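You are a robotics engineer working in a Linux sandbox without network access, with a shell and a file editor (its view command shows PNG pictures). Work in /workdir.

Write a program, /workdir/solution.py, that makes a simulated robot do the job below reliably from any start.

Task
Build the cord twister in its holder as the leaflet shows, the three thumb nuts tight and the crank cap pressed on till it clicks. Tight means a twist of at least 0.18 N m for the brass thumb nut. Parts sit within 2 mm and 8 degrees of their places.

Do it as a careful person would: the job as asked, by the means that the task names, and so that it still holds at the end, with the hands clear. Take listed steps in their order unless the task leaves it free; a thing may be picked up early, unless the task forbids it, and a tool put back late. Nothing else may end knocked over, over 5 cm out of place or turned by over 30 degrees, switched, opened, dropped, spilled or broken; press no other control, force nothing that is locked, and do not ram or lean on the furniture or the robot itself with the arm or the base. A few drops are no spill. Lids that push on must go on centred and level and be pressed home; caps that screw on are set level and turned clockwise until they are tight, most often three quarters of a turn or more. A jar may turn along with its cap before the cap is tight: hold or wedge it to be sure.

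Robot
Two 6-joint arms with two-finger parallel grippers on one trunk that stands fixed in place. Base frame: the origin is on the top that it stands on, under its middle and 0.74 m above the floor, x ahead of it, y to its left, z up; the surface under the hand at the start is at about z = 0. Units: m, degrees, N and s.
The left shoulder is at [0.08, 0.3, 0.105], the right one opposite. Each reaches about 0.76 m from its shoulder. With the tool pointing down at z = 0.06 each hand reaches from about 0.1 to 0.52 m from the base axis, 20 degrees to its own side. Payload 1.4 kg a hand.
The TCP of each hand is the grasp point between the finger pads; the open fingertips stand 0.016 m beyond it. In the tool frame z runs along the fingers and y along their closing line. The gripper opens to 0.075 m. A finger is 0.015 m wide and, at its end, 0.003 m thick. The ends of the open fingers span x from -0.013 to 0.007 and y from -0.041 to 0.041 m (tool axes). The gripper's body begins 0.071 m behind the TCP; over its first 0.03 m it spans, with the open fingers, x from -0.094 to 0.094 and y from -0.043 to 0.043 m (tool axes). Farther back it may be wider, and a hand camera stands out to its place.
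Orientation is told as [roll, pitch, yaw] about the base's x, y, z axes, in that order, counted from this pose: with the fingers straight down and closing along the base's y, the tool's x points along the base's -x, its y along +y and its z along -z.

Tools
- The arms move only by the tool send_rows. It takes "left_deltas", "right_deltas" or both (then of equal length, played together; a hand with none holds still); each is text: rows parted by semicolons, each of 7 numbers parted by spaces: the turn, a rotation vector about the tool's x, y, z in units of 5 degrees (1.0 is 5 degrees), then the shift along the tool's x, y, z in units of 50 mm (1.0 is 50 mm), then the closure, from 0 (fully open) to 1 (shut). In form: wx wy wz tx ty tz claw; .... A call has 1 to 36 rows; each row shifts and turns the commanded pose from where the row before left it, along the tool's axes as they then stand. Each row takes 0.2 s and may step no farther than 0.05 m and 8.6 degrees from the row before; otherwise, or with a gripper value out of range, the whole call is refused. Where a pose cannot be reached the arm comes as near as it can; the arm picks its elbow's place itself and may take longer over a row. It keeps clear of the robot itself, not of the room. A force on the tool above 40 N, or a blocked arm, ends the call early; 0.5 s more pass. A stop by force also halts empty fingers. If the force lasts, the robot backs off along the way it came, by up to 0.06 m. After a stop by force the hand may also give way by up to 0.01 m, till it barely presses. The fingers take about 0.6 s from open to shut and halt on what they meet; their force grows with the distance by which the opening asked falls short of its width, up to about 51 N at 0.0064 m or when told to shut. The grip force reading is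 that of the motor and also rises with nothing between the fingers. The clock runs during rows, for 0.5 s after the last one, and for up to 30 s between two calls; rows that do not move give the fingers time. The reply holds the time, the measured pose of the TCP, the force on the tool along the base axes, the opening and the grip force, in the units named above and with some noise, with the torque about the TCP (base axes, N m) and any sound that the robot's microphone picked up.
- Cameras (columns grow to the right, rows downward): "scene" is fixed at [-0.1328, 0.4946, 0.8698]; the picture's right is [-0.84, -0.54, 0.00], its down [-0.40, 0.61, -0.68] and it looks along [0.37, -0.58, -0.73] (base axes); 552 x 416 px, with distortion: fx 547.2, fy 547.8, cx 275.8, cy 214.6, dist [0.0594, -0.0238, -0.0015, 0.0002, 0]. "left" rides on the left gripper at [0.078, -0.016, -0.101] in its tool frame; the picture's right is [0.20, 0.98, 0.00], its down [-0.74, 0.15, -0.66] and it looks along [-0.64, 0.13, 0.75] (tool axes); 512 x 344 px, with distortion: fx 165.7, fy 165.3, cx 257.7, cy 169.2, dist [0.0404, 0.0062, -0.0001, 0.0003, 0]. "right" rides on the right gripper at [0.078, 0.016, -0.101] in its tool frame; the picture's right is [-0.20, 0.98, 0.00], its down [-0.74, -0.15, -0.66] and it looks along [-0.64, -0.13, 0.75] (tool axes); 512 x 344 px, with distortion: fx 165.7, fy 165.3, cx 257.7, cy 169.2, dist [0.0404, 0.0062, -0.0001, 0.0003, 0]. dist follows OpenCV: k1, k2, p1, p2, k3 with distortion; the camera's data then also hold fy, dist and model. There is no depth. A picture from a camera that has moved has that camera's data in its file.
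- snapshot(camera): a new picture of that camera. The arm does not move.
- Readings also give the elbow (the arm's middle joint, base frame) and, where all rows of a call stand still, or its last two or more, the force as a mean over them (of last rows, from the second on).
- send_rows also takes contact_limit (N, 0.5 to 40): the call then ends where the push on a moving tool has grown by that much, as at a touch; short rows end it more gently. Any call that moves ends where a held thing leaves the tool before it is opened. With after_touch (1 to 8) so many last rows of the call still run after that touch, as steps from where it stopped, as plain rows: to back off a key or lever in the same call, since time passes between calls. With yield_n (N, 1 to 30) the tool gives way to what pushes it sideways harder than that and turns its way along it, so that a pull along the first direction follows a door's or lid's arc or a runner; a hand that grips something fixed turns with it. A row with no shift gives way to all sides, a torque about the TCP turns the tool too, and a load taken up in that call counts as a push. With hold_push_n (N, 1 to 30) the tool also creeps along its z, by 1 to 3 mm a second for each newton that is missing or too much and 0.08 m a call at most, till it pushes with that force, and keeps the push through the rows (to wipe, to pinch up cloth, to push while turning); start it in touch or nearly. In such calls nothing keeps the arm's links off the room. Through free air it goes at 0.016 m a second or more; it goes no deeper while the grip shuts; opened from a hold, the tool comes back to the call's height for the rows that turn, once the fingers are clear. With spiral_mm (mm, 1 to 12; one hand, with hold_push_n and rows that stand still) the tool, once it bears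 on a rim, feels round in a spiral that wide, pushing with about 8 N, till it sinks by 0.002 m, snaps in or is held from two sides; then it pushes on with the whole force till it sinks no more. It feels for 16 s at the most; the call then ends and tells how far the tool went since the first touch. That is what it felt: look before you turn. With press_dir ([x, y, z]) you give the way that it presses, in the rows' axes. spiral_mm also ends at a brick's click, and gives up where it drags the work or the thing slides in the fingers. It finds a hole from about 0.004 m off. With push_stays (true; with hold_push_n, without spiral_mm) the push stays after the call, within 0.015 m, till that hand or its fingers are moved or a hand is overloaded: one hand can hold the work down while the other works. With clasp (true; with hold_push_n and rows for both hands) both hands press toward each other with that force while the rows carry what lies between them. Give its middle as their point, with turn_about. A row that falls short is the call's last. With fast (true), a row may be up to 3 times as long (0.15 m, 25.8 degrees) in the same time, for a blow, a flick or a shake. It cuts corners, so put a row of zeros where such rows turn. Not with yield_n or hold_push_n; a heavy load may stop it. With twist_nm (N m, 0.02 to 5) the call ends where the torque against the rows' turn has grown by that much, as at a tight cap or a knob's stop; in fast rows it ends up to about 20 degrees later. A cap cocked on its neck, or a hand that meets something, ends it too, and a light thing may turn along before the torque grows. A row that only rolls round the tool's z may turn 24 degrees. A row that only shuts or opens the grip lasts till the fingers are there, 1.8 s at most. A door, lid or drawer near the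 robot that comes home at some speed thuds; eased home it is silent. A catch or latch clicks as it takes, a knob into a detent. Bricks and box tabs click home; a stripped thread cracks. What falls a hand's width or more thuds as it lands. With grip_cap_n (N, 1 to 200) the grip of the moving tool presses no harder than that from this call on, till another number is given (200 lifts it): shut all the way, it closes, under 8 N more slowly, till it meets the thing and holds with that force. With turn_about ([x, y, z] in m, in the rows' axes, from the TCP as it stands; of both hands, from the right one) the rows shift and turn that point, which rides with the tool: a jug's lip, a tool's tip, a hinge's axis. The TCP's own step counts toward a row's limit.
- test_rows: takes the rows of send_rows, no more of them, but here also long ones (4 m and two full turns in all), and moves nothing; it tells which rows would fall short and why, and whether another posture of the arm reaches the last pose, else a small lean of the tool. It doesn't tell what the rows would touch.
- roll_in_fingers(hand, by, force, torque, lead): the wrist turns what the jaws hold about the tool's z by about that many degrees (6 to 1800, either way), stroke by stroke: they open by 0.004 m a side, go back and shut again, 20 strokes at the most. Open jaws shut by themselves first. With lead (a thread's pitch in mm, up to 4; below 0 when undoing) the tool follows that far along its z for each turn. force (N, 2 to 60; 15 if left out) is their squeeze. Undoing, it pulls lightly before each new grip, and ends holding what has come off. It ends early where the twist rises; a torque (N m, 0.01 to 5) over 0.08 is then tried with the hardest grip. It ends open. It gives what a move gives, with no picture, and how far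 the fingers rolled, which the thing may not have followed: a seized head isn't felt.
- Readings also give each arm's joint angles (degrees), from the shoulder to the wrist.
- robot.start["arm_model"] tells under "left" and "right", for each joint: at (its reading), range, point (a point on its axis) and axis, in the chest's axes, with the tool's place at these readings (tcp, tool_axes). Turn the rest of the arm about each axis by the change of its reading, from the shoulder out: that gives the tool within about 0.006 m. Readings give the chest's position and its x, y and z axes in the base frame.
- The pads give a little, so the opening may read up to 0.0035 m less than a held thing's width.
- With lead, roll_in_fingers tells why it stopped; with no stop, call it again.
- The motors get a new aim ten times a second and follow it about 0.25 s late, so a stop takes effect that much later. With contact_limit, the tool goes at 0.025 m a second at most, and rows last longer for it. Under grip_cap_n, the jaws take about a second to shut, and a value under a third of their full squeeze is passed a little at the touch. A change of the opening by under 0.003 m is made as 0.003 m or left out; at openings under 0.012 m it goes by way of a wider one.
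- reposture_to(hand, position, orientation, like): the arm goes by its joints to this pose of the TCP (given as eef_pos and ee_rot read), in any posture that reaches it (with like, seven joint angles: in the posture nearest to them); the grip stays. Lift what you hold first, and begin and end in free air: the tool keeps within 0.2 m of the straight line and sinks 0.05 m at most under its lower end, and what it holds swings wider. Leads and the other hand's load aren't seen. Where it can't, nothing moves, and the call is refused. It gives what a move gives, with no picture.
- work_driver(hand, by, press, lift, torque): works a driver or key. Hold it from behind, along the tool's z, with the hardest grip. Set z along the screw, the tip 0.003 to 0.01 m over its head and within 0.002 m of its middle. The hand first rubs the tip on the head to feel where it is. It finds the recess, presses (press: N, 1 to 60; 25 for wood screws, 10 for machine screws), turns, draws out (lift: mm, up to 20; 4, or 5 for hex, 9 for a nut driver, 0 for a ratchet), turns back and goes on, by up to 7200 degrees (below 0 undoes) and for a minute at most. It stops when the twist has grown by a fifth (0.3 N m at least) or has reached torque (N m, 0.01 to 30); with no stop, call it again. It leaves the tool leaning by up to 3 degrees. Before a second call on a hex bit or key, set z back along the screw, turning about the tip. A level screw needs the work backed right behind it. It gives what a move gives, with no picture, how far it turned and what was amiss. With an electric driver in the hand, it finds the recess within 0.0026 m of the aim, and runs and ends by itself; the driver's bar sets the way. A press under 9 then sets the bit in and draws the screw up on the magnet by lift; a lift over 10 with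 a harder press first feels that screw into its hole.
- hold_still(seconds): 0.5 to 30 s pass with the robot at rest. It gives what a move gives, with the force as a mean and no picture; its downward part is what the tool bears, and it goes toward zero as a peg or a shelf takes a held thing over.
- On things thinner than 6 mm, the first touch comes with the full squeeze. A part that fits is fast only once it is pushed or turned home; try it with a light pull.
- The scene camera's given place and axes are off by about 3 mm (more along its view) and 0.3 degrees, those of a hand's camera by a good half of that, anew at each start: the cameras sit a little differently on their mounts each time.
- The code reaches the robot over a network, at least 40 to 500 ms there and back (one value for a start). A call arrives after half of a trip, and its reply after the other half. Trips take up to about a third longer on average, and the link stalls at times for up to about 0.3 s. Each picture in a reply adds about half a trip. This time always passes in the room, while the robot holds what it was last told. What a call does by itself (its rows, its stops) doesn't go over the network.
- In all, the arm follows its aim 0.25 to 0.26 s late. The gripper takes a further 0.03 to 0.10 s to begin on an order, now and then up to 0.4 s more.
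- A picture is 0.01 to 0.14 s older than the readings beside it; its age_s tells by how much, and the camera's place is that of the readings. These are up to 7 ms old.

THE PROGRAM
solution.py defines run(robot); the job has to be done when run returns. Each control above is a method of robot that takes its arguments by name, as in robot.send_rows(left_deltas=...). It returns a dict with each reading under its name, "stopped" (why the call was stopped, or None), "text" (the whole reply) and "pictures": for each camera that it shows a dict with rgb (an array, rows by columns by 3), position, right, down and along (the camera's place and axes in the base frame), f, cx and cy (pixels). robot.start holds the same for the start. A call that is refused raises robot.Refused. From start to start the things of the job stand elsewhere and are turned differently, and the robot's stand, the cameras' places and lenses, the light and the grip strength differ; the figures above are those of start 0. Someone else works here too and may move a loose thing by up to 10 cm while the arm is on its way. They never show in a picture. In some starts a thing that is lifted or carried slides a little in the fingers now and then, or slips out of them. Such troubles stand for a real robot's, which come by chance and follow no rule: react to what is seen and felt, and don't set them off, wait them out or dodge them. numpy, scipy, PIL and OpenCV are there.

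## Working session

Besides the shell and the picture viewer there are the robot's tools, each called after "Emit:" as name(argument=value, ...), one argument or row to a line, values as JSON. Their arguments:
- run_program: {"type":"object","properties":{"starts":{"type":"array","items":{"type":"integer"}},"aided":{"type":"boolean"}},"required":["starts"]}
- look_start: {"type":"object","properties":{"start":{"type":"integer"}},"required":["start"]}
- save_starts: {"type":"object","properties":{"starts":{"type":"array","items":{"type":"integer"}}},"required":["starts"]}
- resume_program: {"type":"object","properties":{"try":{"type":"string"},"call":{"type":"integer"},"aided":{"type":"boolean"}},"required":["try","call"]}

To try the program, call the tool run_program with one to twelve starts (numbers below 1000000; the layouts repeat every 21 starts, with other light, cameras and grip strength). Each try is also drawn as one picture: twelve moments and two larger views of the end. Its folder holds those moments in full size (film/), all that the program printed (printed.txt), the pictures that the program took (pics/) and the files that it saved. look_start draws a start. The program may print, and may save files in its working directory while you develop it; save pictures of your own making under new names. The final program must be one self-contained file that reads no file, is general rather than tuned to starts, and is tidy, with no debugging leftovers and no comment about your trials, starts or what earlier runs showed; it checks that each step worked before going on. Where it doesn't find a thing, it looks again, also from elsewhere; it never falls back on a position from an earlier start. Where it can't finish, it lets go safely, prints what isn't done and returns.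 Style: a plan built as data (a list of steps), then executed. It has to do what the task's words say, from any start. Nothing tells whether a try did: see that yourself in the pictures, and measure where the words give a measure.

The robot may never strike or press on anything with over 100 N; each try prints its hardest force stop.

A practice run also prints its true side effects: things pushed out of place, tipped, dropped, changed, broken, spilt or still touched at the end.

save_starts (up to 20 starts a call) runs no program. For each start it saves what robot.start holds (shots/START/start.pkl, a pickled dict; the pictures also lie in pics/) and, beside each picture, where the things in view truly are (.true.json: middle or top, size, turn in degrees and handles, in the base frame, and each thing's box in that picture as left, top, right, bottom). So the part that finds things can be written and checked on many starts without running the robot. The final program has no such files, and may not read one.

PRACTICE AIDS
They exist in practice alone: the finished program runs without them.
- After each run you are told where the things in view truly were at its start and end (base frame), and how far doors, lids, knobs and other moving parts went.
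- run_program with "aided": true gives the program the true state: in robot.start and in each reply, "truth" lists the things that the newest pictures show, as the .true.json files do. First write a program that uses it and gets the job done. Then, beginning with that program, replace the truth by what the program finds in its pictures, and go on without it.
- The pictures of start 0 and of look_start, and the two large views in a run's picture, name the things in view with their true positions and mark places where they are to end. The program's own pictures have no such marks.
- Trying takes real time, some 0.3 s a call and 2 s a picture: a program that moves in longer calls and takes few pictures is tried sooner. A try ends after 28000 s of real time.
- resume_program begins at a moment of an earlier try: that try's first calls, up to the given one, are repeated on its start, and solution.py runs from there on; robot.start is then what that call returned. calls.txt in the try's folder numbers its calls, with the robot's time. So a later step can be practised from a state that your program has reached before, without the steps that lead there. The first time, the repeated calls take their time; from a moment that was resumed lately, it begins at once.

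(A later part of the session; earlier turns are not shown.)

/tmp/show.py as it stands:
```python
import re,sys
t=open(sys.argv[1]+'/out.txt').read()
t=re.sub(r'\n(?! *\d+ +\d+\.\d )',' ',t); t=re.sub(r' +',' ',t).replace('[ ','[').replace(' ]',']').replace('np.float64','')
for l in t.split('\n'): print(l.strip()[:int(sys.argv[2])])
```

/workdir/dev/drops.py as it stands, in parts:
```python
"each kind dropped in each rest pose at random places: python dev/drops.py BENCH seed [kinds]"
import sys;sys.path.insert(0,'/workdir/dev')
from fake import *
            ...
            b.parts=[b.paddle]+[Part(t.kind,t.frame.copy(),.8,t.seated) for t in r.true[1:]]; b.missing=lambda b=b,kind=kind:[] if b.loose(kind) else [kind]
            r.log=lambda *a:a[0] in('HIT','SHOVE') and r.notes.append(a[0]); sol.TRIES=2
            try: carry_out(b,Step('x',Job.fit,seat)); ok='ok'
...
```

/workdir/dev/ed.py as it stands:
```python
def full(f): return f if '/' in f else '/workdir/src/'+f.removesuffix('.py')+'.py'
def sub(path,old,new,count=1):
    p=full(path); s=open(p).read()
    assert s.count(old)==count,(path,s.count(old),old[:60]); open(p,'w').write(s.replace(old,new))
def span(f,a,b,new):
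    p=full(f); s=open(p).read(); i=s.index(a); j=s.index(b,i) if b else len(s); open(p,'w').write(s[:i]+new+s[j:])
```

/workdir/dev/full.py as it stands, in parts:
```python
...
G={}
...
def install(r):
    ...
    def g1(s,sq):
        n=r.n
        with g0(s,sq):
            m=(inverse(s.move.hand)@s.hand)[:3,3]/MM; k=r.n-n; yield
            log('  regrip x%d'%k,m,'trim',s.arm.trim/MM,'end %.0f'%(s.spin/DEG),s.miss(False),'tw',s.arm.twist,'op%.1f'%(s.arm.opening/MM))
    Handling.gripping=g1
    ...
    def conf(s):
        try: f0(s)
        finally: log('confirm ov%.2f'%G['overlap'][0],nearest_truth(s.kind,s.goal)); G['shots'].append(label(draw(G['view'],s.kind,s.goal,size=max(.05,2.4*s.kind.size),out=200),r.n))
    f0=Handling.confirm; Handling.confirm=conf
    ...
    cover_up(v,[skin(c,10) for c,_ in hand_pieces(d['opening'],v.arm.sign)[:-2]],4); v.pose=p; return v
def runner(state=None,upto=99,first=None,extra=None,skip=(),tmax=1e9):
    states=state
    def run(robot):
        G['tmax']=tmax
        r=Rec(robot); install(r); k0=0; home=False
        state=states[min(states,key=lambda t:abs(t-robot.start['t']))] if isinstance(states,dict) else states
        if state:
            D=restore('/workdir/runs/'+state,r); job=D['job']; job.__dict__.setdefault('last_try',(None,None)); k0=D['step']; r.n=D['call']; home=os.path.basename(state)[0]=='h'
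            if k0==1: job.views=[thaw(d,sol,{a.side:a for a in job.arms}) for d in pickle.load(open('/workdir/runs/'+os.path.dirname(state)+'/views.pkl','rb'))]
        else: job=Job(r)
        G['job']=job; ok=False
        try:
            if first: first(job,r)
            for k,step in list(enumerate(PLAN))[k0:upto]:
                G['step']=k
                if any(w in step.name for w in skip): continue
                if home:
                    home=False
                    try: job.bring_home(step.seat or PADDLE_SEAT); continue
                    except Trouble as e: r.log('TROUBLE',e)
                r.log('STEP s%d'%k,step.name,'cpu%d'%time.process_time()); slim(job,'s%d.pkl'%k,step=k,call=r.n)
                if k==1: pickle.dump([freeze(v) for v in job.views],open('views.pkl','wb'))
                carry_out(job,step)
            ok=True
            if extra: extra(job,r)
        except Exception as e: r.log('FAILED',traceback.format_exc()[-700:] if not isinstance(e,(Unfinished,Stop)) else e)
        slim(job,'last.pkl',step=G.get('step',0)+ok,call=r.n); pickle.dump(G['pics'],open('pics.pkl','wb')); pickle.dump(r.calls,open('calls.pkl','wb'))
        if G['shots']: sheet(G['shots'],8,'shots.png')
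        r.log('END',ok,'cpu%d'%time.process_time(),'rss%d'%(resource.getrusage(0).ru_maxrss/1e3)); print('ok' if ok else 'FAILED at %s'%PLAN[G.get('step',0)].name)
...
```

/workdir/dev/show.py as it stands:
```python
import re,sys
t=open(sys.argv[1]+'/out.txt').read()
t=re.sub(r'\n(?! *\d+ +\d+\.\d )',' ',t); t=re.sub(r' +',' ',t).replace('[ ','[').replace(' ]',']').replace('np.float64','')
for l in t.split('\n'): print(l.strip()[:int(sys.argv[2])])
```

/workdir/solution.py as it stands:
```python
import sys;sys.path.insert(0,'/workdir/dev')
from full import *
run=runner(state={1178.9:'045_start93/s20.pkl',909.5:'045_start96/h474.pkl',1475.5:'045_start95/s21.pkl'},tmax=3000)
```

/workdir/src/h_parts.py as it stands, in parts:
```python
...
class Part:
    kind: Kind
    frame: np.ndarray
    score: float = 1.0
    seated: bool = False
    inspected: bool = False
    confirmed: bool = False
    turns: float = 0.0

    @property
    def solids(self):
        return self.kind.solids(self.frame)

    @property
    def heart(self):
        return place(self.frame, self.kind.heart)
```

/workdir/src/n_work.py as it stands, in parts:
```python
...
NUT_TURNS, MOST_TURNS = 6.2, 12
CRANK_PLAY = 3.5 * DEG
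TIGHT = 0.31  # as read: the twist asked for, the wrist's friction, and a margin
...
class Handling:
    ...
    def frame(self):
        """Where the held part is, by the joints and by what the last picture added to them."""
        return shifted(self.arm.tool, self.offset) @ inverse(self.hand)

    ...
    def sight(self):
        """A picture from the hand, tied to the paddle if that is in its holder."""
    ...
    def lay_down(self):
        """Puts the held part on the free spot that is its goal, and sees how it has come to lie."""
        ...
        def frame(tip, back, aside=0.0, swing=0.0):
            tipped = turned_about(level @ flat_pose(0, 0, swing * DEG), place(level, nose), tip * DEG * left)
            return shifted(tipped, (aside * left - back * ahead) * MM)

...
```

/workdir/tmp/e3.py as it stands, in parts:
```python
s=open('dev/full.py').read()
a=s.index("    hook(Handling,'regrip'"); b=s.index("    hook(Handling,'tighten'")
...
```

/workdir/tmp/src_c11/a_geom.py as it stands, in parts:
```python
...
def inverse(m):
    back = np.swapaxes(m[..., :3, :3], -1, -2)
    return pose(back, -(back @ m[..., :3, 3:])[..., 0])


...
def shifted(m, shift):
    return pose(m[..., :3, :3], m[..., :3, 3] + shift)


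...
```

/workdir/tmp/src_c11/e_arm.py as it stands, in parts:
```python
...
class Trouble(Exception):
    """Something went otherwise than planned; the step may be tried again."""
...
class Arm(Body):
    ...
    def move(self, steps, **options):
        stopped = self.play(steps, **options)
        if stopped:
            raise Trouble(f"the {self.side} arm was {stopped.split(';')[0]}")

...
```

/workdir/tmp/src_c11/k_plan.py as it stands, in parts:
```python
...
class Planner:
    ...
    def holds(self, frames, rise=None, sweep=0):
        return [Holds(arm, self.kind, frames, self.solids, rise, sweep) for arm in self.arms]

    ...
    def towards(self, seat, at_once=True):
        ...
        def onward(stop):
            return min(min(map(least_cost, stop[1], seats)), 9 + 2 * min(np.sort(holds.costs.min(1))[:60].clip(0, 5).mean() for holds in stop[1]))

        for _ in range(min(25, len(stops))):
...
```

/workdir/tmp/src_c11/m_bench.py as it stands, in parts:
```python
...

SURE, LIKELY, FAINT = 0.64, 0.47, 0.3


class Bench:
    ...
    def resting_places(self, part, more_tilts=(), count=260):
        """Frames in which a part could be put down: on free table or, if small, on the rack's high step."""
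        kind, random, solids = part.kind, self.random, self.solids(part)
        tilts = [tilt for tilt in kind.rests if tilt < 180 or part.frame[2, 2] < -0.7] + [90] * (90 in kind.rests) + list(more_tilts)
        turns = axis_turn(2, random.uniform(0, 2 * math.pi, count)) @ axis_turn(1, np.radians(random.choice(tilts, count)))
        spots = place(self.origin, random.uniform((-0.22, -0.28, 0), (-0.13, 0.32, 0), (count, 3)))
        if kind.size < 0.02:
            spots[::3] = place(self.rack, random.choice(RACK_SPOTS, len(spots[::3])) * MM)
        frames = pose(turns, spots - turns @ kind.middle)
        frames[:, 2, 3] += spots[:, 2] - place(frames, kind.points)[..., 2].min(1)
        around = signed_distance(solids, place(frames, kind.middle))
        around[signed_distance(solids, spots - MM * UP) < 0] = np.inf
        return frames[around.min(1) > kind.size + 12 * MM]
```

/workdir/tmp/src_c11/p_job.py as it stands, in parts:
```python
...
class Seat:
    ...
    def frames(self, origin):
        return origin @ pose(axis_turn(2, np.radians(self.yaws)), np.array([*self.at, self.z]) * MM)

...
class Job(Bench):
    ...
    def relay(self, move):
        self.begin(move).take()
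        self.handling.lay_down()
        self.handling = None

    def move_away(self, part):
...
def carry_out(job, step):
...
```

```bash
cd /workdir; python dev/show.py runs/046_start93 260 | grep -v " miss " | sed -e '/tighten/s/0\.\([0-9]\)/\1/g; s/, / /g' | head -90; cat tmp/drops43.txt
```

```text
593 0.0 STEP s20 thumb nut 1 tight cpu1
602 1197.4 regrip x1 [-0.7 0. -1.4] trim [0.4 -2.2 -0.5] end -120 [-0. 0.6 -0.2] tw 0.09 op25.4
604 1203.8 regrip x1 [-0.9 -0. -0.3] trim [0.4 -2.2 -0.5] end -120 [-0.7 1.6 -0.8] tw 0.1 op25.2
606 1210.1 regrip x1 [-0.7 0. 0.4] trim [0.4 -2.2 -0.5] end -120 [-1.3 1.5 -0.6] tw 0.1 op25.2
608 1216.3 regrip x1 [-1.1 0. -0.3] trim [0.4 -2.2 -0.5] end -120 [-2.4 2. -0.5] tw 0.1 op25.2
610 1222.6 regrip x1 [1.1 -0. 0.2] trim [0.4 -2.2 -0.5] end -120 [-0.5 1.8 -0.4] tw 0.08 op25.0
612 1228.9 regrip x1 [0.2 0. -0.7] trim [0.4 -2.2 -0.5] end -120 [-0. 0.8 -0.4] tw 0.07 op25.0
614 1235.2 regrip x1 [0.2 0. 0.5] trim [0.4 -2.2 -0.5] end -120 [-0.2 0.6 -0.9] tw 0.08 op25.0
616 1241.2 regrip x1 [0.3 0. 0.] trim [0.4 -2.2 -0.5] end -120 [-0.3 0.9 -0.9] tw 0.11 op25.0
618 1247.5 regrip x1 [-0.4 0. -0.7] trim [0.4 -2.2 -0.5] end -120 [-0.3 1.7 -0.7] tw 0.09 op24.8
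620 1254.1 regrip x1 [0.2 0. -0.] trim [0.4 -2.2 -0.5] end -120 [0.8 0.2 -0.2] tw 0.1 op24.8
622 1260.4 regrip x1 [0.1 0. 1.] trim [0.4 -2.2 -0.5] end -120 [-1.1 1.3 -0.9] tw 0.05 op24.8
624 1266.8 regrip x1 [-0.2 -0. -0.] trim [0.4 -2.2 -0.5] end -120 [-1. 2. -0.7] tw 0.07 op24.8
626 1273.1 regrip x1 [-0.1 0. -0.5] trim [0.4 -2.2 -0.5] end -120 [-0.6 1.1 -0.9] tw 0.08 op24.8
628 1279.4 regrip x1 [-0.1 0. 1.4] trim [0.4 -2.2 -0.5] end -120 [-1.2 2.1 -0.7] tw 0.14 op24.8
630 1285.7 regrip x1 [0.2 0. 0.3] trim [0.4 -2.2 -0.5] end -120 [-0.5 1.5 -0.8] tw 0.09 op24.8
632 1292.0 regrip x1 [-0. 0. -0.6] trim [0.4 -2.2 -0.5] end -120 [-0.2 0.7 -0.4] tw 0.11 op24.8
634 1298.5 regrip x1 [0.1 0. 0.1] trim [0.4 -2.2 -0.5] end -120 [-1.5 2.1 -0.7] tw 0.14 op24.8
636 1304.8 regrip x1 [-0.4 -0. -0.1] trim [0.4 -2.2 -0.5] end -120 [-1. 2. -0.8] tw 0.11 op24.8
638 1311.2 regrip x1 [0.1 0. 0.2] trim [0.4 -2.2 -0.5] end -71 [-0.6 -0.3 -1.1] tw 0.06 op25.2
645 1322.8 tighten True turns6.5 -22 [13 21 26 47 34 41]
645 1322.8 regrip x1 [-1.8 -0. 0.5] trim [0.4 -2.2 -0.5] end -22 [-0.9 -1. 0.1] tw 0.41 op24.6
653 1335.3 tighten True turns6.7 -25 [2 25 17 32 22 38 43]
653 1335.3 regrip x1 [-0.6 0. 0.5] trim [0.4 -2.2 -0.5] end -25 [0.3 2.6 -0.2] tw 0.43 op24.4
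657 1339.6 confirm ov0.87 T[-0. 1. 0.] t0
657 1339.6 STEP s21 thumb nut 2 tight cpu2
666 1357.4 regrip x1 [1.3 -0. 2.4] trim [-0.1 -1.4 -0.6] end -149 [1.1 -1.1 0.3] tw 0.12 op25.0
668 1364.5 regrip x1 [1.1 -0. -0.2] trim [-0.1 -1.4 -0.6] end -150 [0.1 -0.5 -0.6] tw 0.11 op25.0
670 1371.6 regrip x1 [1.8 -0. 0.3] trim [-0.1 -1.4 -0.6] end -150 [-0.2 -0.6 -0.8] tw 0.08 op25.0
672 1378.7 regrip x1 [0.6 -0. 0.3] trim [-0.1 -1.4 -0.6] end -150 [-0.3 -0.2 -1.4] tw 0.03 op25.0
674 1385.8 regrip x1 [0.3 -0. 0.1] trim [-0.1 -1.4 -0.6] end -149 [0.5 -1.1 -0.5] tw 0.08 op24.8
676 1393.0 regrip x1 [-0.5 -0. -0.1] trim [-0.1 -1.4 -0.6] end -149 [-0.5 1.1 -0.8] tw 0.12 op24.8
678 1400.1 regrip x1 [0.4 -0. -0.1] trim [-0.1 -1.4 -0.6] end -150 [-0.1 1.4 -0.4] tw 0.1 op25.0
680 1407.5 regrip x1 [0.3 -0. 0.4] trim [-0.1 -1.4 -0.6] end -149 [-0.6 1.4 -0.7] tw 0.09 op24.8
682 1414.6 regrip x1 [-0.2 -0. -0.2] trim [-0.1 -1.4 -0.6] end -149 [-0.3 0.7 -0.5] tw 0.07 op24.8
684 1421.9 regrip x1 [0.2 -0. 0.] trim [-0.1 -1.4 -0.6] end -149 [-0.1 0.7 -1.] tw 0.09 op24.8
686 1429.2 regrip x1 [-0.3 -0. 0.1] trim [-0.1 -1.4 -0.6] end -149 [0.4 -0. -0.5] tw 0.08 op24.8
688 1436.3 regrip x1 [-0.4 -0. -0.1] trim [-0.1 -1.4 -0.6] end -150 [0.7 0.2 -0.5] tw 0.09 op24.8
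690 1443.4 regrip x1 [0.6 -0. 0.7] trim [-0.1 -1.4 -0.6] end -149 [0.2 0.4 -0.4] tw 0.07 op25.0
692 1450.4 regrip x1 [-0.7 0. -1.3] trim [-0.1 -1.4 -0.6] end -149 [0.8 -0.3 -0.5] tw 0.09 op25.0
694 1457.8 regrip x1 [1.4 -0. 0.4] trim [-0.1 -1.4 -0.6] end -131 [0.2 -0.4 -1.] tw 0.11 op25.2
707 1478.0 tighten True turns6.5 -45 [19 41 32 3 22 16 17 29 26 42 5 45]
707 1478.0 regrip x1 [-0.3 -0. 0.8] trim [-0.1 -1.4 -0.6] end -45 [1.6 1.9 -0.2] tw 0.45 op24.6
713 1487.8 tighten True turns6.7 -17 [13 25 35 49 39]
713 1487.8 regrip x1 [-0.6 -0. 0.5] trim [-0.1 -1.4 -0.6] end -17 [0.7 2. 0.] tw 0.39 op24.8
717 1491.9 confirm ov0.89 T[-0. 0.9 0.] t0
717 1491.9 STEP s22 thumb nut 3 tight cpu4
726 1510.4 regrip x1 [-0.1 0. 0.3] trim [0.6 -0.6 -0.4] end -180 [0.4 -0.4 -1.2] tw 0.09 op25.2
728 1517.9 regrip x1 [1.4 0. 1.2] trim [0.6 -0.6 -0.4] end -180 [-0. -0.1 -0.7] tw 0.12 op25.2
730 1525.5 regrip x1 [0.1 0. -0.] trim [0.6 -0.6 -0.4] end -179 [-0.6 1. -1.1] tw 0.11 op25.2
732 1533.2 regrip x1 [-1.2 0. 0.1] trim [0.6 -0.6 -0.4] end -179 [-1.4 1.1 -0.8] tw 0.11 op25.0
734 1540.8 regrip x1 [1.1 0. -0.6] trim [0.6 -0.6 -0.4] end -180 [0.5 -0.1 -1.1] tw 0.01 op25.2
736 1548.3 regrip x1 [0.3 0. 0.5] trim [0.6 -0.6 -0.4] end -179 [-1. 1. -1.2] tw 0.1 op25.2
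738 1555.8 regrip x1 [-0.6 0. 0.3] trim [0.6 -0.6 -0.4] end -180 [0.1 0. -1.3] tw 0.08 op25.2
740 1563.3 regrip x1 [-0.4 0. -0.] trim [0.6 -0.6 -0.4] end -179 [-0.2 0.8 -1.] tw 0.09 op25.2
742 1570.8 regrip x1 [0. 0. 0.5] trim [0.6 -0.6 -0.4] end -180 [-0.5 0.4 -1.3] tw 0.06 op25.2
744 1578.3 regrip x1 [-0.1 0. -0.] trim [0.6 -0.6 -0.4] end -179 [-1. 1.2 -1.1] tw 0.11 op25.2
746 1585.8 regrip x1 [-0.5 0. 0.4] trim [0.6 -0.6 -0.4] end -180 [-0.1 0.6 -1.2] tw 0.08 op25.2
748 1593.4 regrip x1 [-1.2 0. -0.1] trim [0.6 -0.6 -0.4] end -179 [0.2 0.6 -1.] tw 0.12 op25.2
750 1600.2 regrip x1 [1. 0. 0.] trim [0.6 -0.6 -0.4] end -71 [2.3 5.3 -0.8] tw 0.07 op24.8
760 1615.5 tighten True turns6.5 -33 [2 16 21 27 36 31 33 27 4]
760 1615.5 regrip x1 [0.5 0. 0.1] trim [0.6 -0.6 -0.4] end -33 [-0.7 2.7 -0.3] tw 0.4 op24.4
765 1623.8 tighten True turns6.7 -13 [28 43 47 43]
765 1623.8 regrip x1 [-1.1 0. 0.] trim [0.6 -0.6 -0.4] end -13 [-0.6 1. -0.2] tw 0.43 op24.6
769 1628.3 confirm ov0.86 T[0.1 -0. 0.] t0
769 1628.3 STEP s23 crank cpu5
769 1628.3 PLAN crank[123 -41 26] t0 s0.67 right c0.7 g18 o32 [-10. 0. 24.] leans 15 14 to [0 0 110] t0 direct 0s
777 1646.2 grasp ov0.69 open16.8 f57 [0.4 -1.2 0.1]
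778 1647.9 HOME h778
780 1654.4 measure [-1.4 0.3 0.5 0.4 -0.6 -0.9] sd [0.3 0.5 0.4] off [-0. 0.6 0.5] T[-0.5 1.7 -0.1] t1 0s
790 1669.7 sweep 0 -20 -19.7 [-0.6 0.9 0.7] tw 0.03 op16.8
791 1671.5 sweep -20 -7 -7.3 [-0.5 0.8 0.4] tw -0.05 op16.8
792 1673.2 sweep -7 3 3.4 [-0. 0.3 0.2] tw -0.08 op16.8
798 1681.1 confirm ov0.69 T[0.9 2.6 1.8] t5
798 1681.1 STEP s24 crank cap cpu7
798 1681.1 PLAN cap[17 -104 6] t179 s0.64 right c1.1 g16 o30 [-0. -0. 9.] leans 30 29 to [15 167 56] t180 relay 6s
807 1704.6 grasp ov0.75 open14.7 f57 [-2.8 -2.7 0.1]
811 1717.2 measure [1.5 0.3 0.2 0.1 -1.3 0.] sd [0.2 0.4 1.5] off [-1. 0.8 -1.] T[-1.5 0.5 -0.9] t178 0s
817 1725.7 laid cap[16 168 51] t178 s0.93 True T[-0.4 -0. -0.5] t180
817 1725.7 PLAN cap[16 168 51] t178 s0.93 left c6.3 g16 o30 [0. -0. 12.] leans 59 29 to [18 227 52] t90 relay 9s
827 1756.5 grasp ov0.82 open14.7 f57 [-1. -3.5 0.3]
830 1764.0 measure [0.2 -0. 0.1 -0. -0.1 0.] sd [0.5 0.4 1.8] off [0. 0. -0.] T[-1.9 -0.7 -1.9] t91 0s
836 1772.7 laid cap[17 223 52] t95 s0.78 True T[-1.2 0.4 -0.3] t90
836 1772.7 PLAN cap[17 223 52] t95 s0.78 left c-0.3 g16 o30 [-6. -0. 14.] leans 5 0 to [15 161 52] t90 relay 7s
845 1793.1 grasp ov0.86 open14.7 f57 [0.7 -0.5 -0.1]
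848 1800.3 measure [-0.3 -0. -0.6 0. -0.1 0.] sd [0.6 0.8 1.2] off [-0.1 -0.3 0.1] T[-0.4 -1.4 0.3] t86 0s
854 1808.9 laid cap[15 169 52] t89 s0.83 True T[-0.6 -0.9 -0.4] t90
854 1808.9 PLAN cap[15 169 52] t89 s0.83 left c4.6 g16 o30 [11. -0. 17.] leans 21 67 to [0 0 122] t0 direct 7s
863 1833.0 grasp ov0.88 open14.7 f57 [0.9 -0.2 0.1]
864 1834.8 HOME h864
bush[ -51 -101    9] t0 s0.80 ok cpu1 bu3
bush[55 22 68] t0 s0.80 ok cpu2 bu2
bush[  86 -249   17] t0 s0.80 ok cpu1 bu1
bush[-103   51   18] t71 s0.80 ok cpu11 bu4r bu1
bush[102  21   8] t71 s0.80 ok cpu12 buX SHOVE bu12
bush[ -52 -236   16] t71 s0.80 ok cpu9 bu1r bu1
bush[38 32 67] t90 s0.80 ok cpu19 bu9r bu1r bu1
bush[ -64 -182   16] t90 s0.80 ok cpu18 bu0r bu1r bu1
bush[-16 -95   8] t90 s0.80 ok cpu9 bu5r bu1
bush[86 95  7] t180 s0.80 FAILED cpu107 bu3r buX SHOVE bu3r buX SHOVE bu2r buX SHOVE bu3r buX SHOVE bu3r buX SHOVE bu4r buX SHOVE
bush[-82 -54  17] t180 s0.80 FAILED cpu117 bu3r buX SHOVE bu3r buX SHOVE bu2r buX SHOVE bu3r buX SHOVE bu3r buX SHOVE bu4r buX SHOVE
bush[ 91 144  11] t180 s0.80 FAILED cpu104 bu3r buX SHOVE bu3r buX SHOVE bu2r buX SHOVE bu3r buX SHOVE bu3r buX SHOVE bu4r buX SHOVE
pinion[100   0  16] t73 s0.80 ok cpu4 pi-0r pi1
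pinion[ 57 106  16] t73 s0.80 ok cpu0 pi3
pinion[-160  115   16] t73 s0.80 ok cpu0 pi2
pinion[106 101  14] t90 s0.80 ok cpu3 pi0r pi1
pinion[  52 -242   22] t90 s0.80 ok cpu3 pi-1r pi1
pinion[  94 -217   22] t90 s0.80 ok cpu3 pi-1r pi1
pinion[-15 103  11] t180 s0.80 FAILED cpu39 pi6r pi-1r pi-1r pi-0r pi-0r pi-0r pi-0r pi-1r pi-1r pi-0r pi-1r pi-1r
pinion[-109 -129   19] t180 s0.80 ok cpu9 pi2r pi0r pi0
pinion[ 5 27 70] t180 s0.80 ok cpu6 pi3r pi1
drive[69 37 30] t36 s0.80 ok cpu3 dr3
drive[124 124  24] t37 s0.80 ok cpu0 dr1
drive[  50 -166   28] t37 s0.80 ok cpu0 dr-0
spacer[-67   6  73] t0 s0.80 ok cpu1 sp-0
spacer[-169  241   14] t0 s0.80 ok cpu0 sp0
spacer[-198  136   14] t0 s0.80 ok cpu0 sp-0
spacer[ 0 54 66] t90 s0.80 ok cpu20 sp4r sp2
spacer[ -64 -219   15] t90 s0.80 ok cpu0 sp2
spacer[-169  -52    7] t90 s0.80 ok cpu0 sp2
spacer[ -1 -74  24] t180 s0.80 ok cpu1 sp0
spacer[-89 105  14] t180 s0.80 ok cpu1 sp0
spacer[-22 145  18] t180 s0.80 ok cpu1 sp0
nut[69 23 18] t0 s0.80 ok cpu3 nu2
nut[ 120 -217   16] t0 s0.80 ok cpu0 nu-0
nut[73 -7 18] t0 s0.80 FAILED cpu38 nuX SHOVE nuX SHOVE
nut[64 66 23] t90 s0.80 ok cpu21 nuX SHOVE nu2
nut[  79 -137   20] t90 s0.80 ok cpu6 nu-1r nu1
nut[-54  21 105] t90 s0.80 ok cpu0 nu0
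nut[ 71 106   6] t180 s0.80 ok cpu13 nu4r nu4r nu1
nut[-52 240  10] t180 s0.80 ok cpu7 nu7r nu2
nut[-24 127  10] t180 s0.80 ok cpu6 nu4r nu1
crank[  18 -101   26] t0 s0.80 ok cpu2 cr7
crank[-143  192   26] t0 s0.80 ok cpu2 cr1
crank[-196  106   26] t0 s0.80 ok cpu2 cr1
crank[108  93   9] t90 s0.80 ok cpu9 crX SHOVE cr7
crank[-175 -241    9] t90 s0.80 ok cpu7 crX SHOVE cr0
crank[-171  -74    9] t90 s0.80 ok cpu8 crX SHOVE cr0
cap[ -16 -101    6] t0 s0.80 ok cpu5 ca4
cap[ 131 -169   14] t0 s0.80 ok cpu0 ca0
cap[65 96  6] t0 s0.80 ok cpu5 ca6
cap[ 71 -71  18] t90 s0.80 ok cpu15 ca1r ca4
cap[-170  -37    8] t90 s0.80 ok cpu7 ca5
cap[-129  219    8] t90 s0.80 ok cpu16 ca4r ca4
cap[-109  -39   16] t180 s0.80 ok cpu25 ca1r ca6r ca5
cap[-107  165   20] t180 s0.80 ok cpu24 ca-0r ca6r ca5
cap[  5 229  50] t180 s0.80 ok cpu16 ca6r ca4
```

```bash
cd /workdir; python - <<'E'
import sys;sys.path.insert(0,'/workdir/dev')
from ed import *
sub('n_work','CRANK_PLAY = 3.5 * DEG','CRANK_PLAY = 5 * DEG')
sub('m_bench','''        tilts = [tilt for tilt in kind.rests if tilt < 180 or part.frame[2, 2] < -0.7] + [90] * (90 in kind.rests) + list(more_tilts)
''','''        upended = [180] + [TOPPLING] * 2 * (kind is BUSH) if part.frame[2, 2] < -0.7 else []
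        tilts = [tilt for tilt in kind.rests if tilt < 180] + upended + [90] * (90 in kind.rests) + list(more_tilts)
''')
sub('m_bench','''SURE, LIKELY, FAINT = 0.64, 0.47, 0.3
''','''SURE, LIKELY, FAINT = 0.64, 0.47, 0.3
TOPPLING = 112  # degrees of tilt at which an upended bush is let go so that it settles on its side
''')
s=open('dev/drops.py').read().replace("r.log=lambda *a:a[0] in('HIT','SHOVE') and r.notes.append(a[0]);","r.log=lambda *a:(a[0] in('HIT','SHOVE') and r.notes.append(a[0]),len(sys.argv)>4 and print('   ',*a));"); open('dev/drops.py','w').write(s)
E
export OMP_NUM_THREADS=1 OPENBLAS_NUM_THREADS=1; timeout 200 python dev/drops.py 43 0 bush180 v > tmp/d1.txt 2>&1 & timeout 200 python dev/drops.py 43 1 pinion180 v > tmp/d2.txt 2>&1; wait; cat tmp/d1.txt tmp/d2.txt | cut -c1-130
```

```text
    PLAN bush[ -51 -101    7] t180 s0.80 right c6.6 g17 o31 to [-167 -183   14] t112 relay 7s
    PLAN bush[-171 -175    8] t90 s0.80 right c2.9 g17 o31 to [ 15 167  44] t0 relay 8s
    PLAN bush[ 15 167  53] t0 s0.80 left c1.4 g17 o31 to [-18  31  51] t0 direct 1s
bush[ -51 -101    7] t180 s0.80 ok cpu17 bu7r bu3r bu1
    PLAN bush[55 22 66] t180 s0.80 left c4.4 g17 o31 to [ 16 174  58] t112 relay 7s
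    PLAN bush[ 15 166  52] t90 s0.80 left c-0.1 g17 o31 to [ 19 228  49] t71 relay 10s
    PLAN bush[ 14 221  52] t70 s0.80 left c0.7 g17 o31 to [ 15 222  44] t0 relay 12s
    PLAN bush[ 15 222  53] t0 s0.80 left c1.4 g17 o31 to [-18  31  51] t0 direct 1s
bush[55 22 66] t180 s0.80 ok cpu30 bu4r bu-0r bu1r bu1
    PLAN bush[  86 -249   16] t180 s0.80 right c5.0 g17 o31 to [  7 222  58] t112 relay 9s
    PLAN bush[ 15 222  52] t90 s0.80 left c-0.1 g17 o31 to [ 19 228  49] t71 relay 10s
    PLAN bush[ 14 221  52] t70 s0.80 left c0.7 g17 o31 to [ 15 222  44] t0 relay 12s
    PLAN bush[ 15 222  53] t0 s0.80 left c1.4 g17 o31 to [-18  31  51] t0 direct 1s
bush[  86 -249   16] t180 s0.80 ok cpu34 bu5r bu-0r bu1r bu1
    PLAN pinion[-41 -17  70] t180 s0.80 right c2.4 g28 o42 to [-181 -142    3] t73 relay 6s
    PLAN pinion[-162 -179   16] t73 s0.80 right c0.5 g28 o42 to [-18  31  32] t0 direct 0s
pinion[-41 -17  70] t180 s0.80 ok cpu7 pi2r pi0
    PLAN pinion[-57  25  70] t180 s0.80 left c1.7 g28 o42 to [-216  180    3] t73 relay 4s
    PLAN pinion[-174  178   16] t72 s0.80 right c0.5 g28 o42 to [-18  31  32] t0 direct 0s
pinion[-57  25  70] t180 s0.80 ok cpu5 pi2r pi0
    PLAN pinion[-153  -48   11] t180 s0.80 left c-0.1 g28 o42 to [-195  283   55] t180 relay 4s
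    PLAN pinion[-195  283   11] t180 s0.80 left c-0.3 g28 o42 to [-168  280   55] t180 relay 4s
    PLAN pinion[-168  280   11] t180 s0.80 left c-0.5 g28 o42 to [-219  197   55] t180 relay 4s
    PLAN pinion[-219  197   11] t180 s0.80 left c-0.3 g28 o42 to [-191  231   55] t180 relay 4s
    PLAN pinion[-191  231   11] t180 s0.80 left c-0.4 g28 o42 to [-189  310   55] t180 relay 4s
    PLAN pinion[-189  310   11] t180 s0.80 left c-0.1 g28 o42 to [-189  302   55] t180 relay 4s
    TROUBLE x: no good hold was found for a pinion spindle
    PLAN pinion[-189  302   11] t180 s0.80 left c-0.5 g28 o42 to [-161  217   55] t180 relay 4s
    PLAN pinion[-161  217   11] t180 s0.80 left c-0.5 g28 o42 to [-195  220   55] t180 relay 3s
    PLAN pinion[-195  220   11] t180 s0.80 left c-0.5 g28 o42 to [-204  208   55] t180 relay 3s
    PLAN pinion[-204  208   11] t180 s0.80 left c-0.3 g28 o42 to [-168  219   55] t180 relay 4s
    PLAN pinion[-168  219   11] t180 s0.80 left c-0.5 g28 o42 to [-220  181   55] t180 relay 4s
    PLAN pinion[-220  181   11] t180 s0.80 left c-0.5 g28 o42 to [-181  220   55] t180 relay 2s
    TROUBLE x: no good hold was found for a pinion spindle
pinion[-153  -48   11] t180 s0.80 FAILED cpu50 pi-0r pi-0r pi-1r pi-0r pi-0r pi-0r pi-0r pi-1r pi-1r pi-0r pi-1r pi-1r
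```

```bash
cd /workdir; python - <<'E'
import sys;sys.path.insert(0,'/workdir/dev')
from ed import *
sub('k_plan','''            return min(min(map(least_cost, stop[1], seats)), 9 + 2 * min(np.sort(holds.costs.min(1))[:60].clip(0, 5).mean() for holds in stop[1]))
''','''            unturned = abs(stop[1][0].frames[0, 2, 2] - part.frame[2, 2]) < 0.15
            ease = min(np.sort(holds.costs.min(1))[:60].clip(0, 5).mean() for holds in stop[1])
            return min(min(map(least_cost, stop[1], seats)), 9 + 2 * ease + 8 * unturned * part.relays)
''')
sub('h_parts','''    turns: float = 0.0
''','''    turns: float = 0.0
    relays: int = 0
''')
sub('p_job','''        self.handling.lay_down()
        self.handling = None
''','''        self.handling.lay_down()
        self.handling, move.part.relays = None, move.part.relays + 1
''')
E
export OMP_NUM_THREADS=1 OPENBLAS_NUM_THREADS=1; timeout 300 python dev/drops.py 43 1 pinion180,cap180 v > tmp/d2.txt 2>&1 &  timeout 300 python dev/drops.py 44 2 pinion180,nut180,cap180 v > tmp/d1.txt 2>&1; wait; cat tmp/d1.txt tmp/d2.txt | cut -c1-130 | grep -v "^  "; grep -A6 "153  -48" tmp/d2.txt | head -8; cat dev/ld.py; head -30 src/a_geom.py
```

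```text
pinion[-44  69  21] t180 s0.80 ok cpu9 pi2r pi-0r pi1
pinion[ 10 114  55] t180 s0.80 ok cpu6 pi1r pi1
pinion[-181 -113   11] t180 s0.80 FAILED cpu43 pi-1r pi-0r pi0r pi-0r pi-0r pi-0r pi-0r pi-1r pi-1r pi-1r pi-1r pi-1r
nut[ 37 -17  98] t180 s0.80 ok cpu9 nu4r nu1
nut[139  92   6] t180 s0.80 ok cpu10 nu5r nu1
nut[112 138  10] t180 s0.80 ok cpu7 nu4r nu1
cap[ 32 -21  98] t180 s0.80 ok cpu22 ca6r ca5
cap[112  57   6] t180 s0.80 ok cpu30 ca1r ca6r ca5
cap[-26  96   6] t180 s0.80 ok cpu26 ca7r ca6r ca4
pinion[-41 -17  70] t180 s0.80 ok cpu6 pi2r pi0
pinion[-57  25  70] t180 s0.80 ok cpu6 pi2r pi0
pinion[-153  -48   11] t180 s0.80 FAILED cpu52 pi-0r pi-0r pi-1r pi-0r pi-0r pi-0r pi-0r pi-1r pi-1r pi-0r pi-1r pi-1r
cap[-52  55  16] t180 s0.80 FAILED cpu38 caX SHOVE caX SHOVE
cap[-30 240  10] t180 s0.80 ok cpu32 ca1r ca6r ca4
cap[54 21 98] t180 s0.80 ok cpu21 ca5r ca5
    PLAN pinion[-153  -48   11] t180 s0.80 left c-0.1 g28 o42 to [-195  283   55] t180 relay 4s
    PLAN pinion[-195  283   11] t180 s0.80 left c-0.3 g28 o42 to [-168  280   55] t180 relay 3s
    PLAN pinion[-168  280   11] t180 s0.80 left c-0.5 g28 o42 to [-219  197   55] t180 relay 3s
    PLAN pinion[-219  197   11] t180 s0.80 left c-0.3 g28 o42 to [-191  231   55] t180 relay 3s
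    PLAN pinion[-191  231   11] t180 s0.80 left c-0.4 g28 o42 to [-189  310   55] t180 relay 4s
    PLAN pinion[-189  310   11] t180 s0.80 left c-0.1 g28 o42 to [-189  302   55] t180 relay 3s
    TROUBLE x: no good hold was found for a pinion spindle
--
import glob,os
def load_src(upto="z"):
    ns={'__name__':'sol'}
    import sys,types
    m=types.ModuleType('sol'); sys.modules['sol']=m
    for f in sorted(glob.glob('/workdir/src/*.py')):
        if os.path.basename(f)[0]<=upto: exec(compile(open(f).read(),f,'exec'),m.__dict__)
    return m
import contextlib
import functools
import math
import re
from dataclasses import dataclass, replace

import cv2
import numpy as np
import scipy.sparse.csgraph
from scipy import ndimage, sparse, spatial
from scipy.spatial.transform import Rotation

cv2.setNumThreads(1)

# ---------------------------------------------------------------- geometry

MM = 0.001
DEG = math.pi / 180
EX, EY, UP = np.eye(3)
TOOL_DOWN = np.diag([-1.0, 1.0, -1.0])


def norm(v):
    return np.linalg.norm(v, axis=-1)


def unit(v):
    v = np.asarray(v, float)
    return v / np.maximum(norm(v), 1e-12)[..., None]
```

```bash
cd /workdir; python - <<'E'
import sys;sys.path.insert(0,'/workdir/dev')
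from ed import *
sub('m_bench','(kind is BUSH)','(kind in (BUSH, PINION))')
sub('m_bench','an upended bush is let go','an upended bush or pinion is let go')
E
cat > dev/build.sh <<'E'
cd /workdir; cat src/*.py > solution.py; python -m pyflakes solution.py 2>/dev/null; python -c "import ast;ast.parse(open('/workdir/solution.py').read())"; wc solution.py
E
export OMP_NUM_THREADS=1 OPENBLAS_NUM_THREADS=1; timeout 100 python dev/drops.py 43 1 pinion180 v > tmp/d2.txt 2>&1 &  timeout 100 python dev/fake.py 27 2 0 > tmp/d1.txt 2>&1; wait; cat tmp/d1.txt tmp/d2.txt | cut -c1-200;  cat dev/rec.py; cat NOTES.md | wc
```

```text
== 27 2 True 16 t1118 cpu63 LIFTr sp-1r ca-0r bu2r bu1 bu1 bu2 pi-0r pi2 pi-0r pi0 pi0 dr0 sp0 sp-0 sp0 co1 nu-0 nu-0 nu-0 r120 r180 r210 cr0 ca1
    PLAN pinion[-41 -17  70] t180 s0.80 right c2.4 g28 o42 to [-181 -142    3] t73 relay 5s
    PLAN pinion[-162 -179   16] t73 s0.80 right c0.5 g28 o42 to [-18  31  32] t0 direct 0s
pinion[-41 -17  70] t180 s0.80 ok cpu5 pi2r pi0
    PLAN pinion[-57  25  70] t180 s0.80 left c1.7 g28 o42 to [-216  180    3] t73 relay 3s
    PLAN pinion[-174  178   16] t72 s0.80 right c0.5 g28 o42 to [-18  31  32] t0 direct 0s
pinion[-57  25  70] t180 s0.80 ok cpu4 pi2r pi0
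    PLAN pinion[-153  -48   11] t180 s0.80 right c0.4 g28 o42 to [-178  -44   30] t112 relay 5s
    PLAN pinion[-163  -81   14] t90 s0.80 right c1.1 g28 o42 to [-18  31  32] t0 direct 0s
pinion[-153  -48   11] t180 s0.80 ok cpu6 pi0r pi1
"""Dev recorder: wraps the robot, logs calls to out.txt, keeps truth."""
import sys,pickle,time,traceback,copy,numpy as np
sys.path.insert(0,'/workdir/dev')
class Rec:
    def __init__(s,robot):
        s.r=robot; s.start=robot.start; s.Refused=robot.Refused; s.f=open('out.txt','w',buffering=1); s.n=0; s.truth=robot.start.get('truth'); s.t=0; s.calls=[]
    def log(s,*a): print('%4d %6.1f'%(s.n,s.t),*a,file=s.f)
    def __getattr__(s,name):
        def call(**kw):
            r=getattr(s.r,name)(**kw); s.n+=1; s.t=r.get('t',s.t)
            if r.get('truth'): s.truth=r['truth']
            ex=[l for l in r['text'].split('\n') if not l.startswith(('t:','left_','right_','chest','right joints','left joints','taken'))]
            if ex or r['stopped']: s.log('   !',name,{k:v for k,v in kw.items() if 'deltas' not in k},r['stopped'],ex)
            s.calls.append((s.n,name,kw,{k:v for k,v in r.items() if k not in('pictures','truth')}))
            return r
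        return call
def freeze(v):
    d={k:x for k,x in v.__dict__.items() if k not in('arm','rgb','open')}; d['side']=v.arm.side if v.arm else None
    import cv2; d['png']=cv2.imencode('.png',v.rgb)[1]; d['open']=np.packbits(v.open); return d
def thaw(d,sol,arms=None):
    import cv2; v=sol.View.__new__(sol.View); v.__dict__.update({k:x for k,x in d.items() if k!='png'}); v.rgb=cv2.imdecode(d['png'],1)
    v.open=np.unpackbits(d['open']).reshape(v.rgb.shape[:2]).astype(bool); v.arm=arms and arms[d['side']]; return v
     35     754    5039
```

```bash
cd /workdir; sed -n '600,604p' runs/045_start93/calls.txt | cut -c1-600; ls runs/045_start93/pics | head -4; cat runs/045_start93/pics/$(ls runs/045_start93/pics | grep json | tail -1) | cut -c1-700; sh dev/build.sh; grep -n "print(" solution.py; grep -nE "open\(|pickle|truth|import " solution.py
```

```text
600 1198.1 s send_rows
601 1202.2 s send_rows
602 1207.5 s send_rows
603 1212.9 s send_rows
604 1218.5 s send_rows
000_left.json
000_left.png
000_right.json
000_right.png
{"position": [0.2175, 0.0413, 0.1305], "right": [0.6565, 0.723, -0.2152], "down": [-0.1097, 0.3737, 0.9211], "along": [0.7463, -0.5811, 0.3246], "f": 165.7, "cx": 257.7, "cy": 169.2, "fy": 165.3, "dist": [0.0404, 0.0062, -0.0001, 0.0003, 0], "model": "radial", "age_s": 0.039}
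  2735  16996 139488 solution.py
2722:            print(f"{step.name}: {trouble}")
2733:            print(f"Stopped at '{step.name}': {reason}. Not done: " + ", ".join(left.name for left in PLAN[done:-1]) + ".")
2735:    print("The cord twister is built.")
1:import contextlib
2:import functools
3:import math
4:import re
5:from dataclasses import dataclass, replace
7:import cv2
8:import numpy as np
9:import scipy.sparse.csgraph
10:from scipy import ndimage, sparse, spatial
11:from scipy.spatial.transform import Rotation
```

```bash
cd /workdir; cp solution.py tmp/solution_c12a.py; python - <<'E'
s=open('dev/full.py').read()
s=s.replace("        try: f0(s)\n","        try:\n            if G.get('poke') and G['poke'].random()<.2 and s.part.turns==0: s.hand=inverse(s.goal)@shifted(s.arm.tool,s.offset); s.sight(); raise Trouble('poked')\n            f0(s)\n")
s=s.replace("                carry_out(job,step)\n","                if G.get('poke') and step.action is Job.fit and G['poke'].random()<.2 and step.seat.kind is not CAP: job.last_try=step.seat,step.seat.frames(job.origin)[0]; r.log('EMPTY')\n                carry_out(job,step)\n")
s=s.replace("skip=(),tmax=1e9):\n    states","skip=(),tmax=1e9,poke=False):\n    states").replace("        G['tmax']=tmax\n","        G['tmax']=tmax; G['poke']=poke and np.random.default_rng(); G['most']=20\n")
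s=s.replace("log('  regrip x%d'%k,m,'trim',s.arm.trim/MM,","log('  regrip x%d'%k,m,")
open('dev/full.py','w').write(s)
E
cat > solution.py <<'E'
import sys;sys.path.insert(0,'/workdir/dev')
from full import *
run=runner(tmax=2900,poke=True)
E
python -c "import solution"; pgrep -fa python | head
```

```text
(no output)
```

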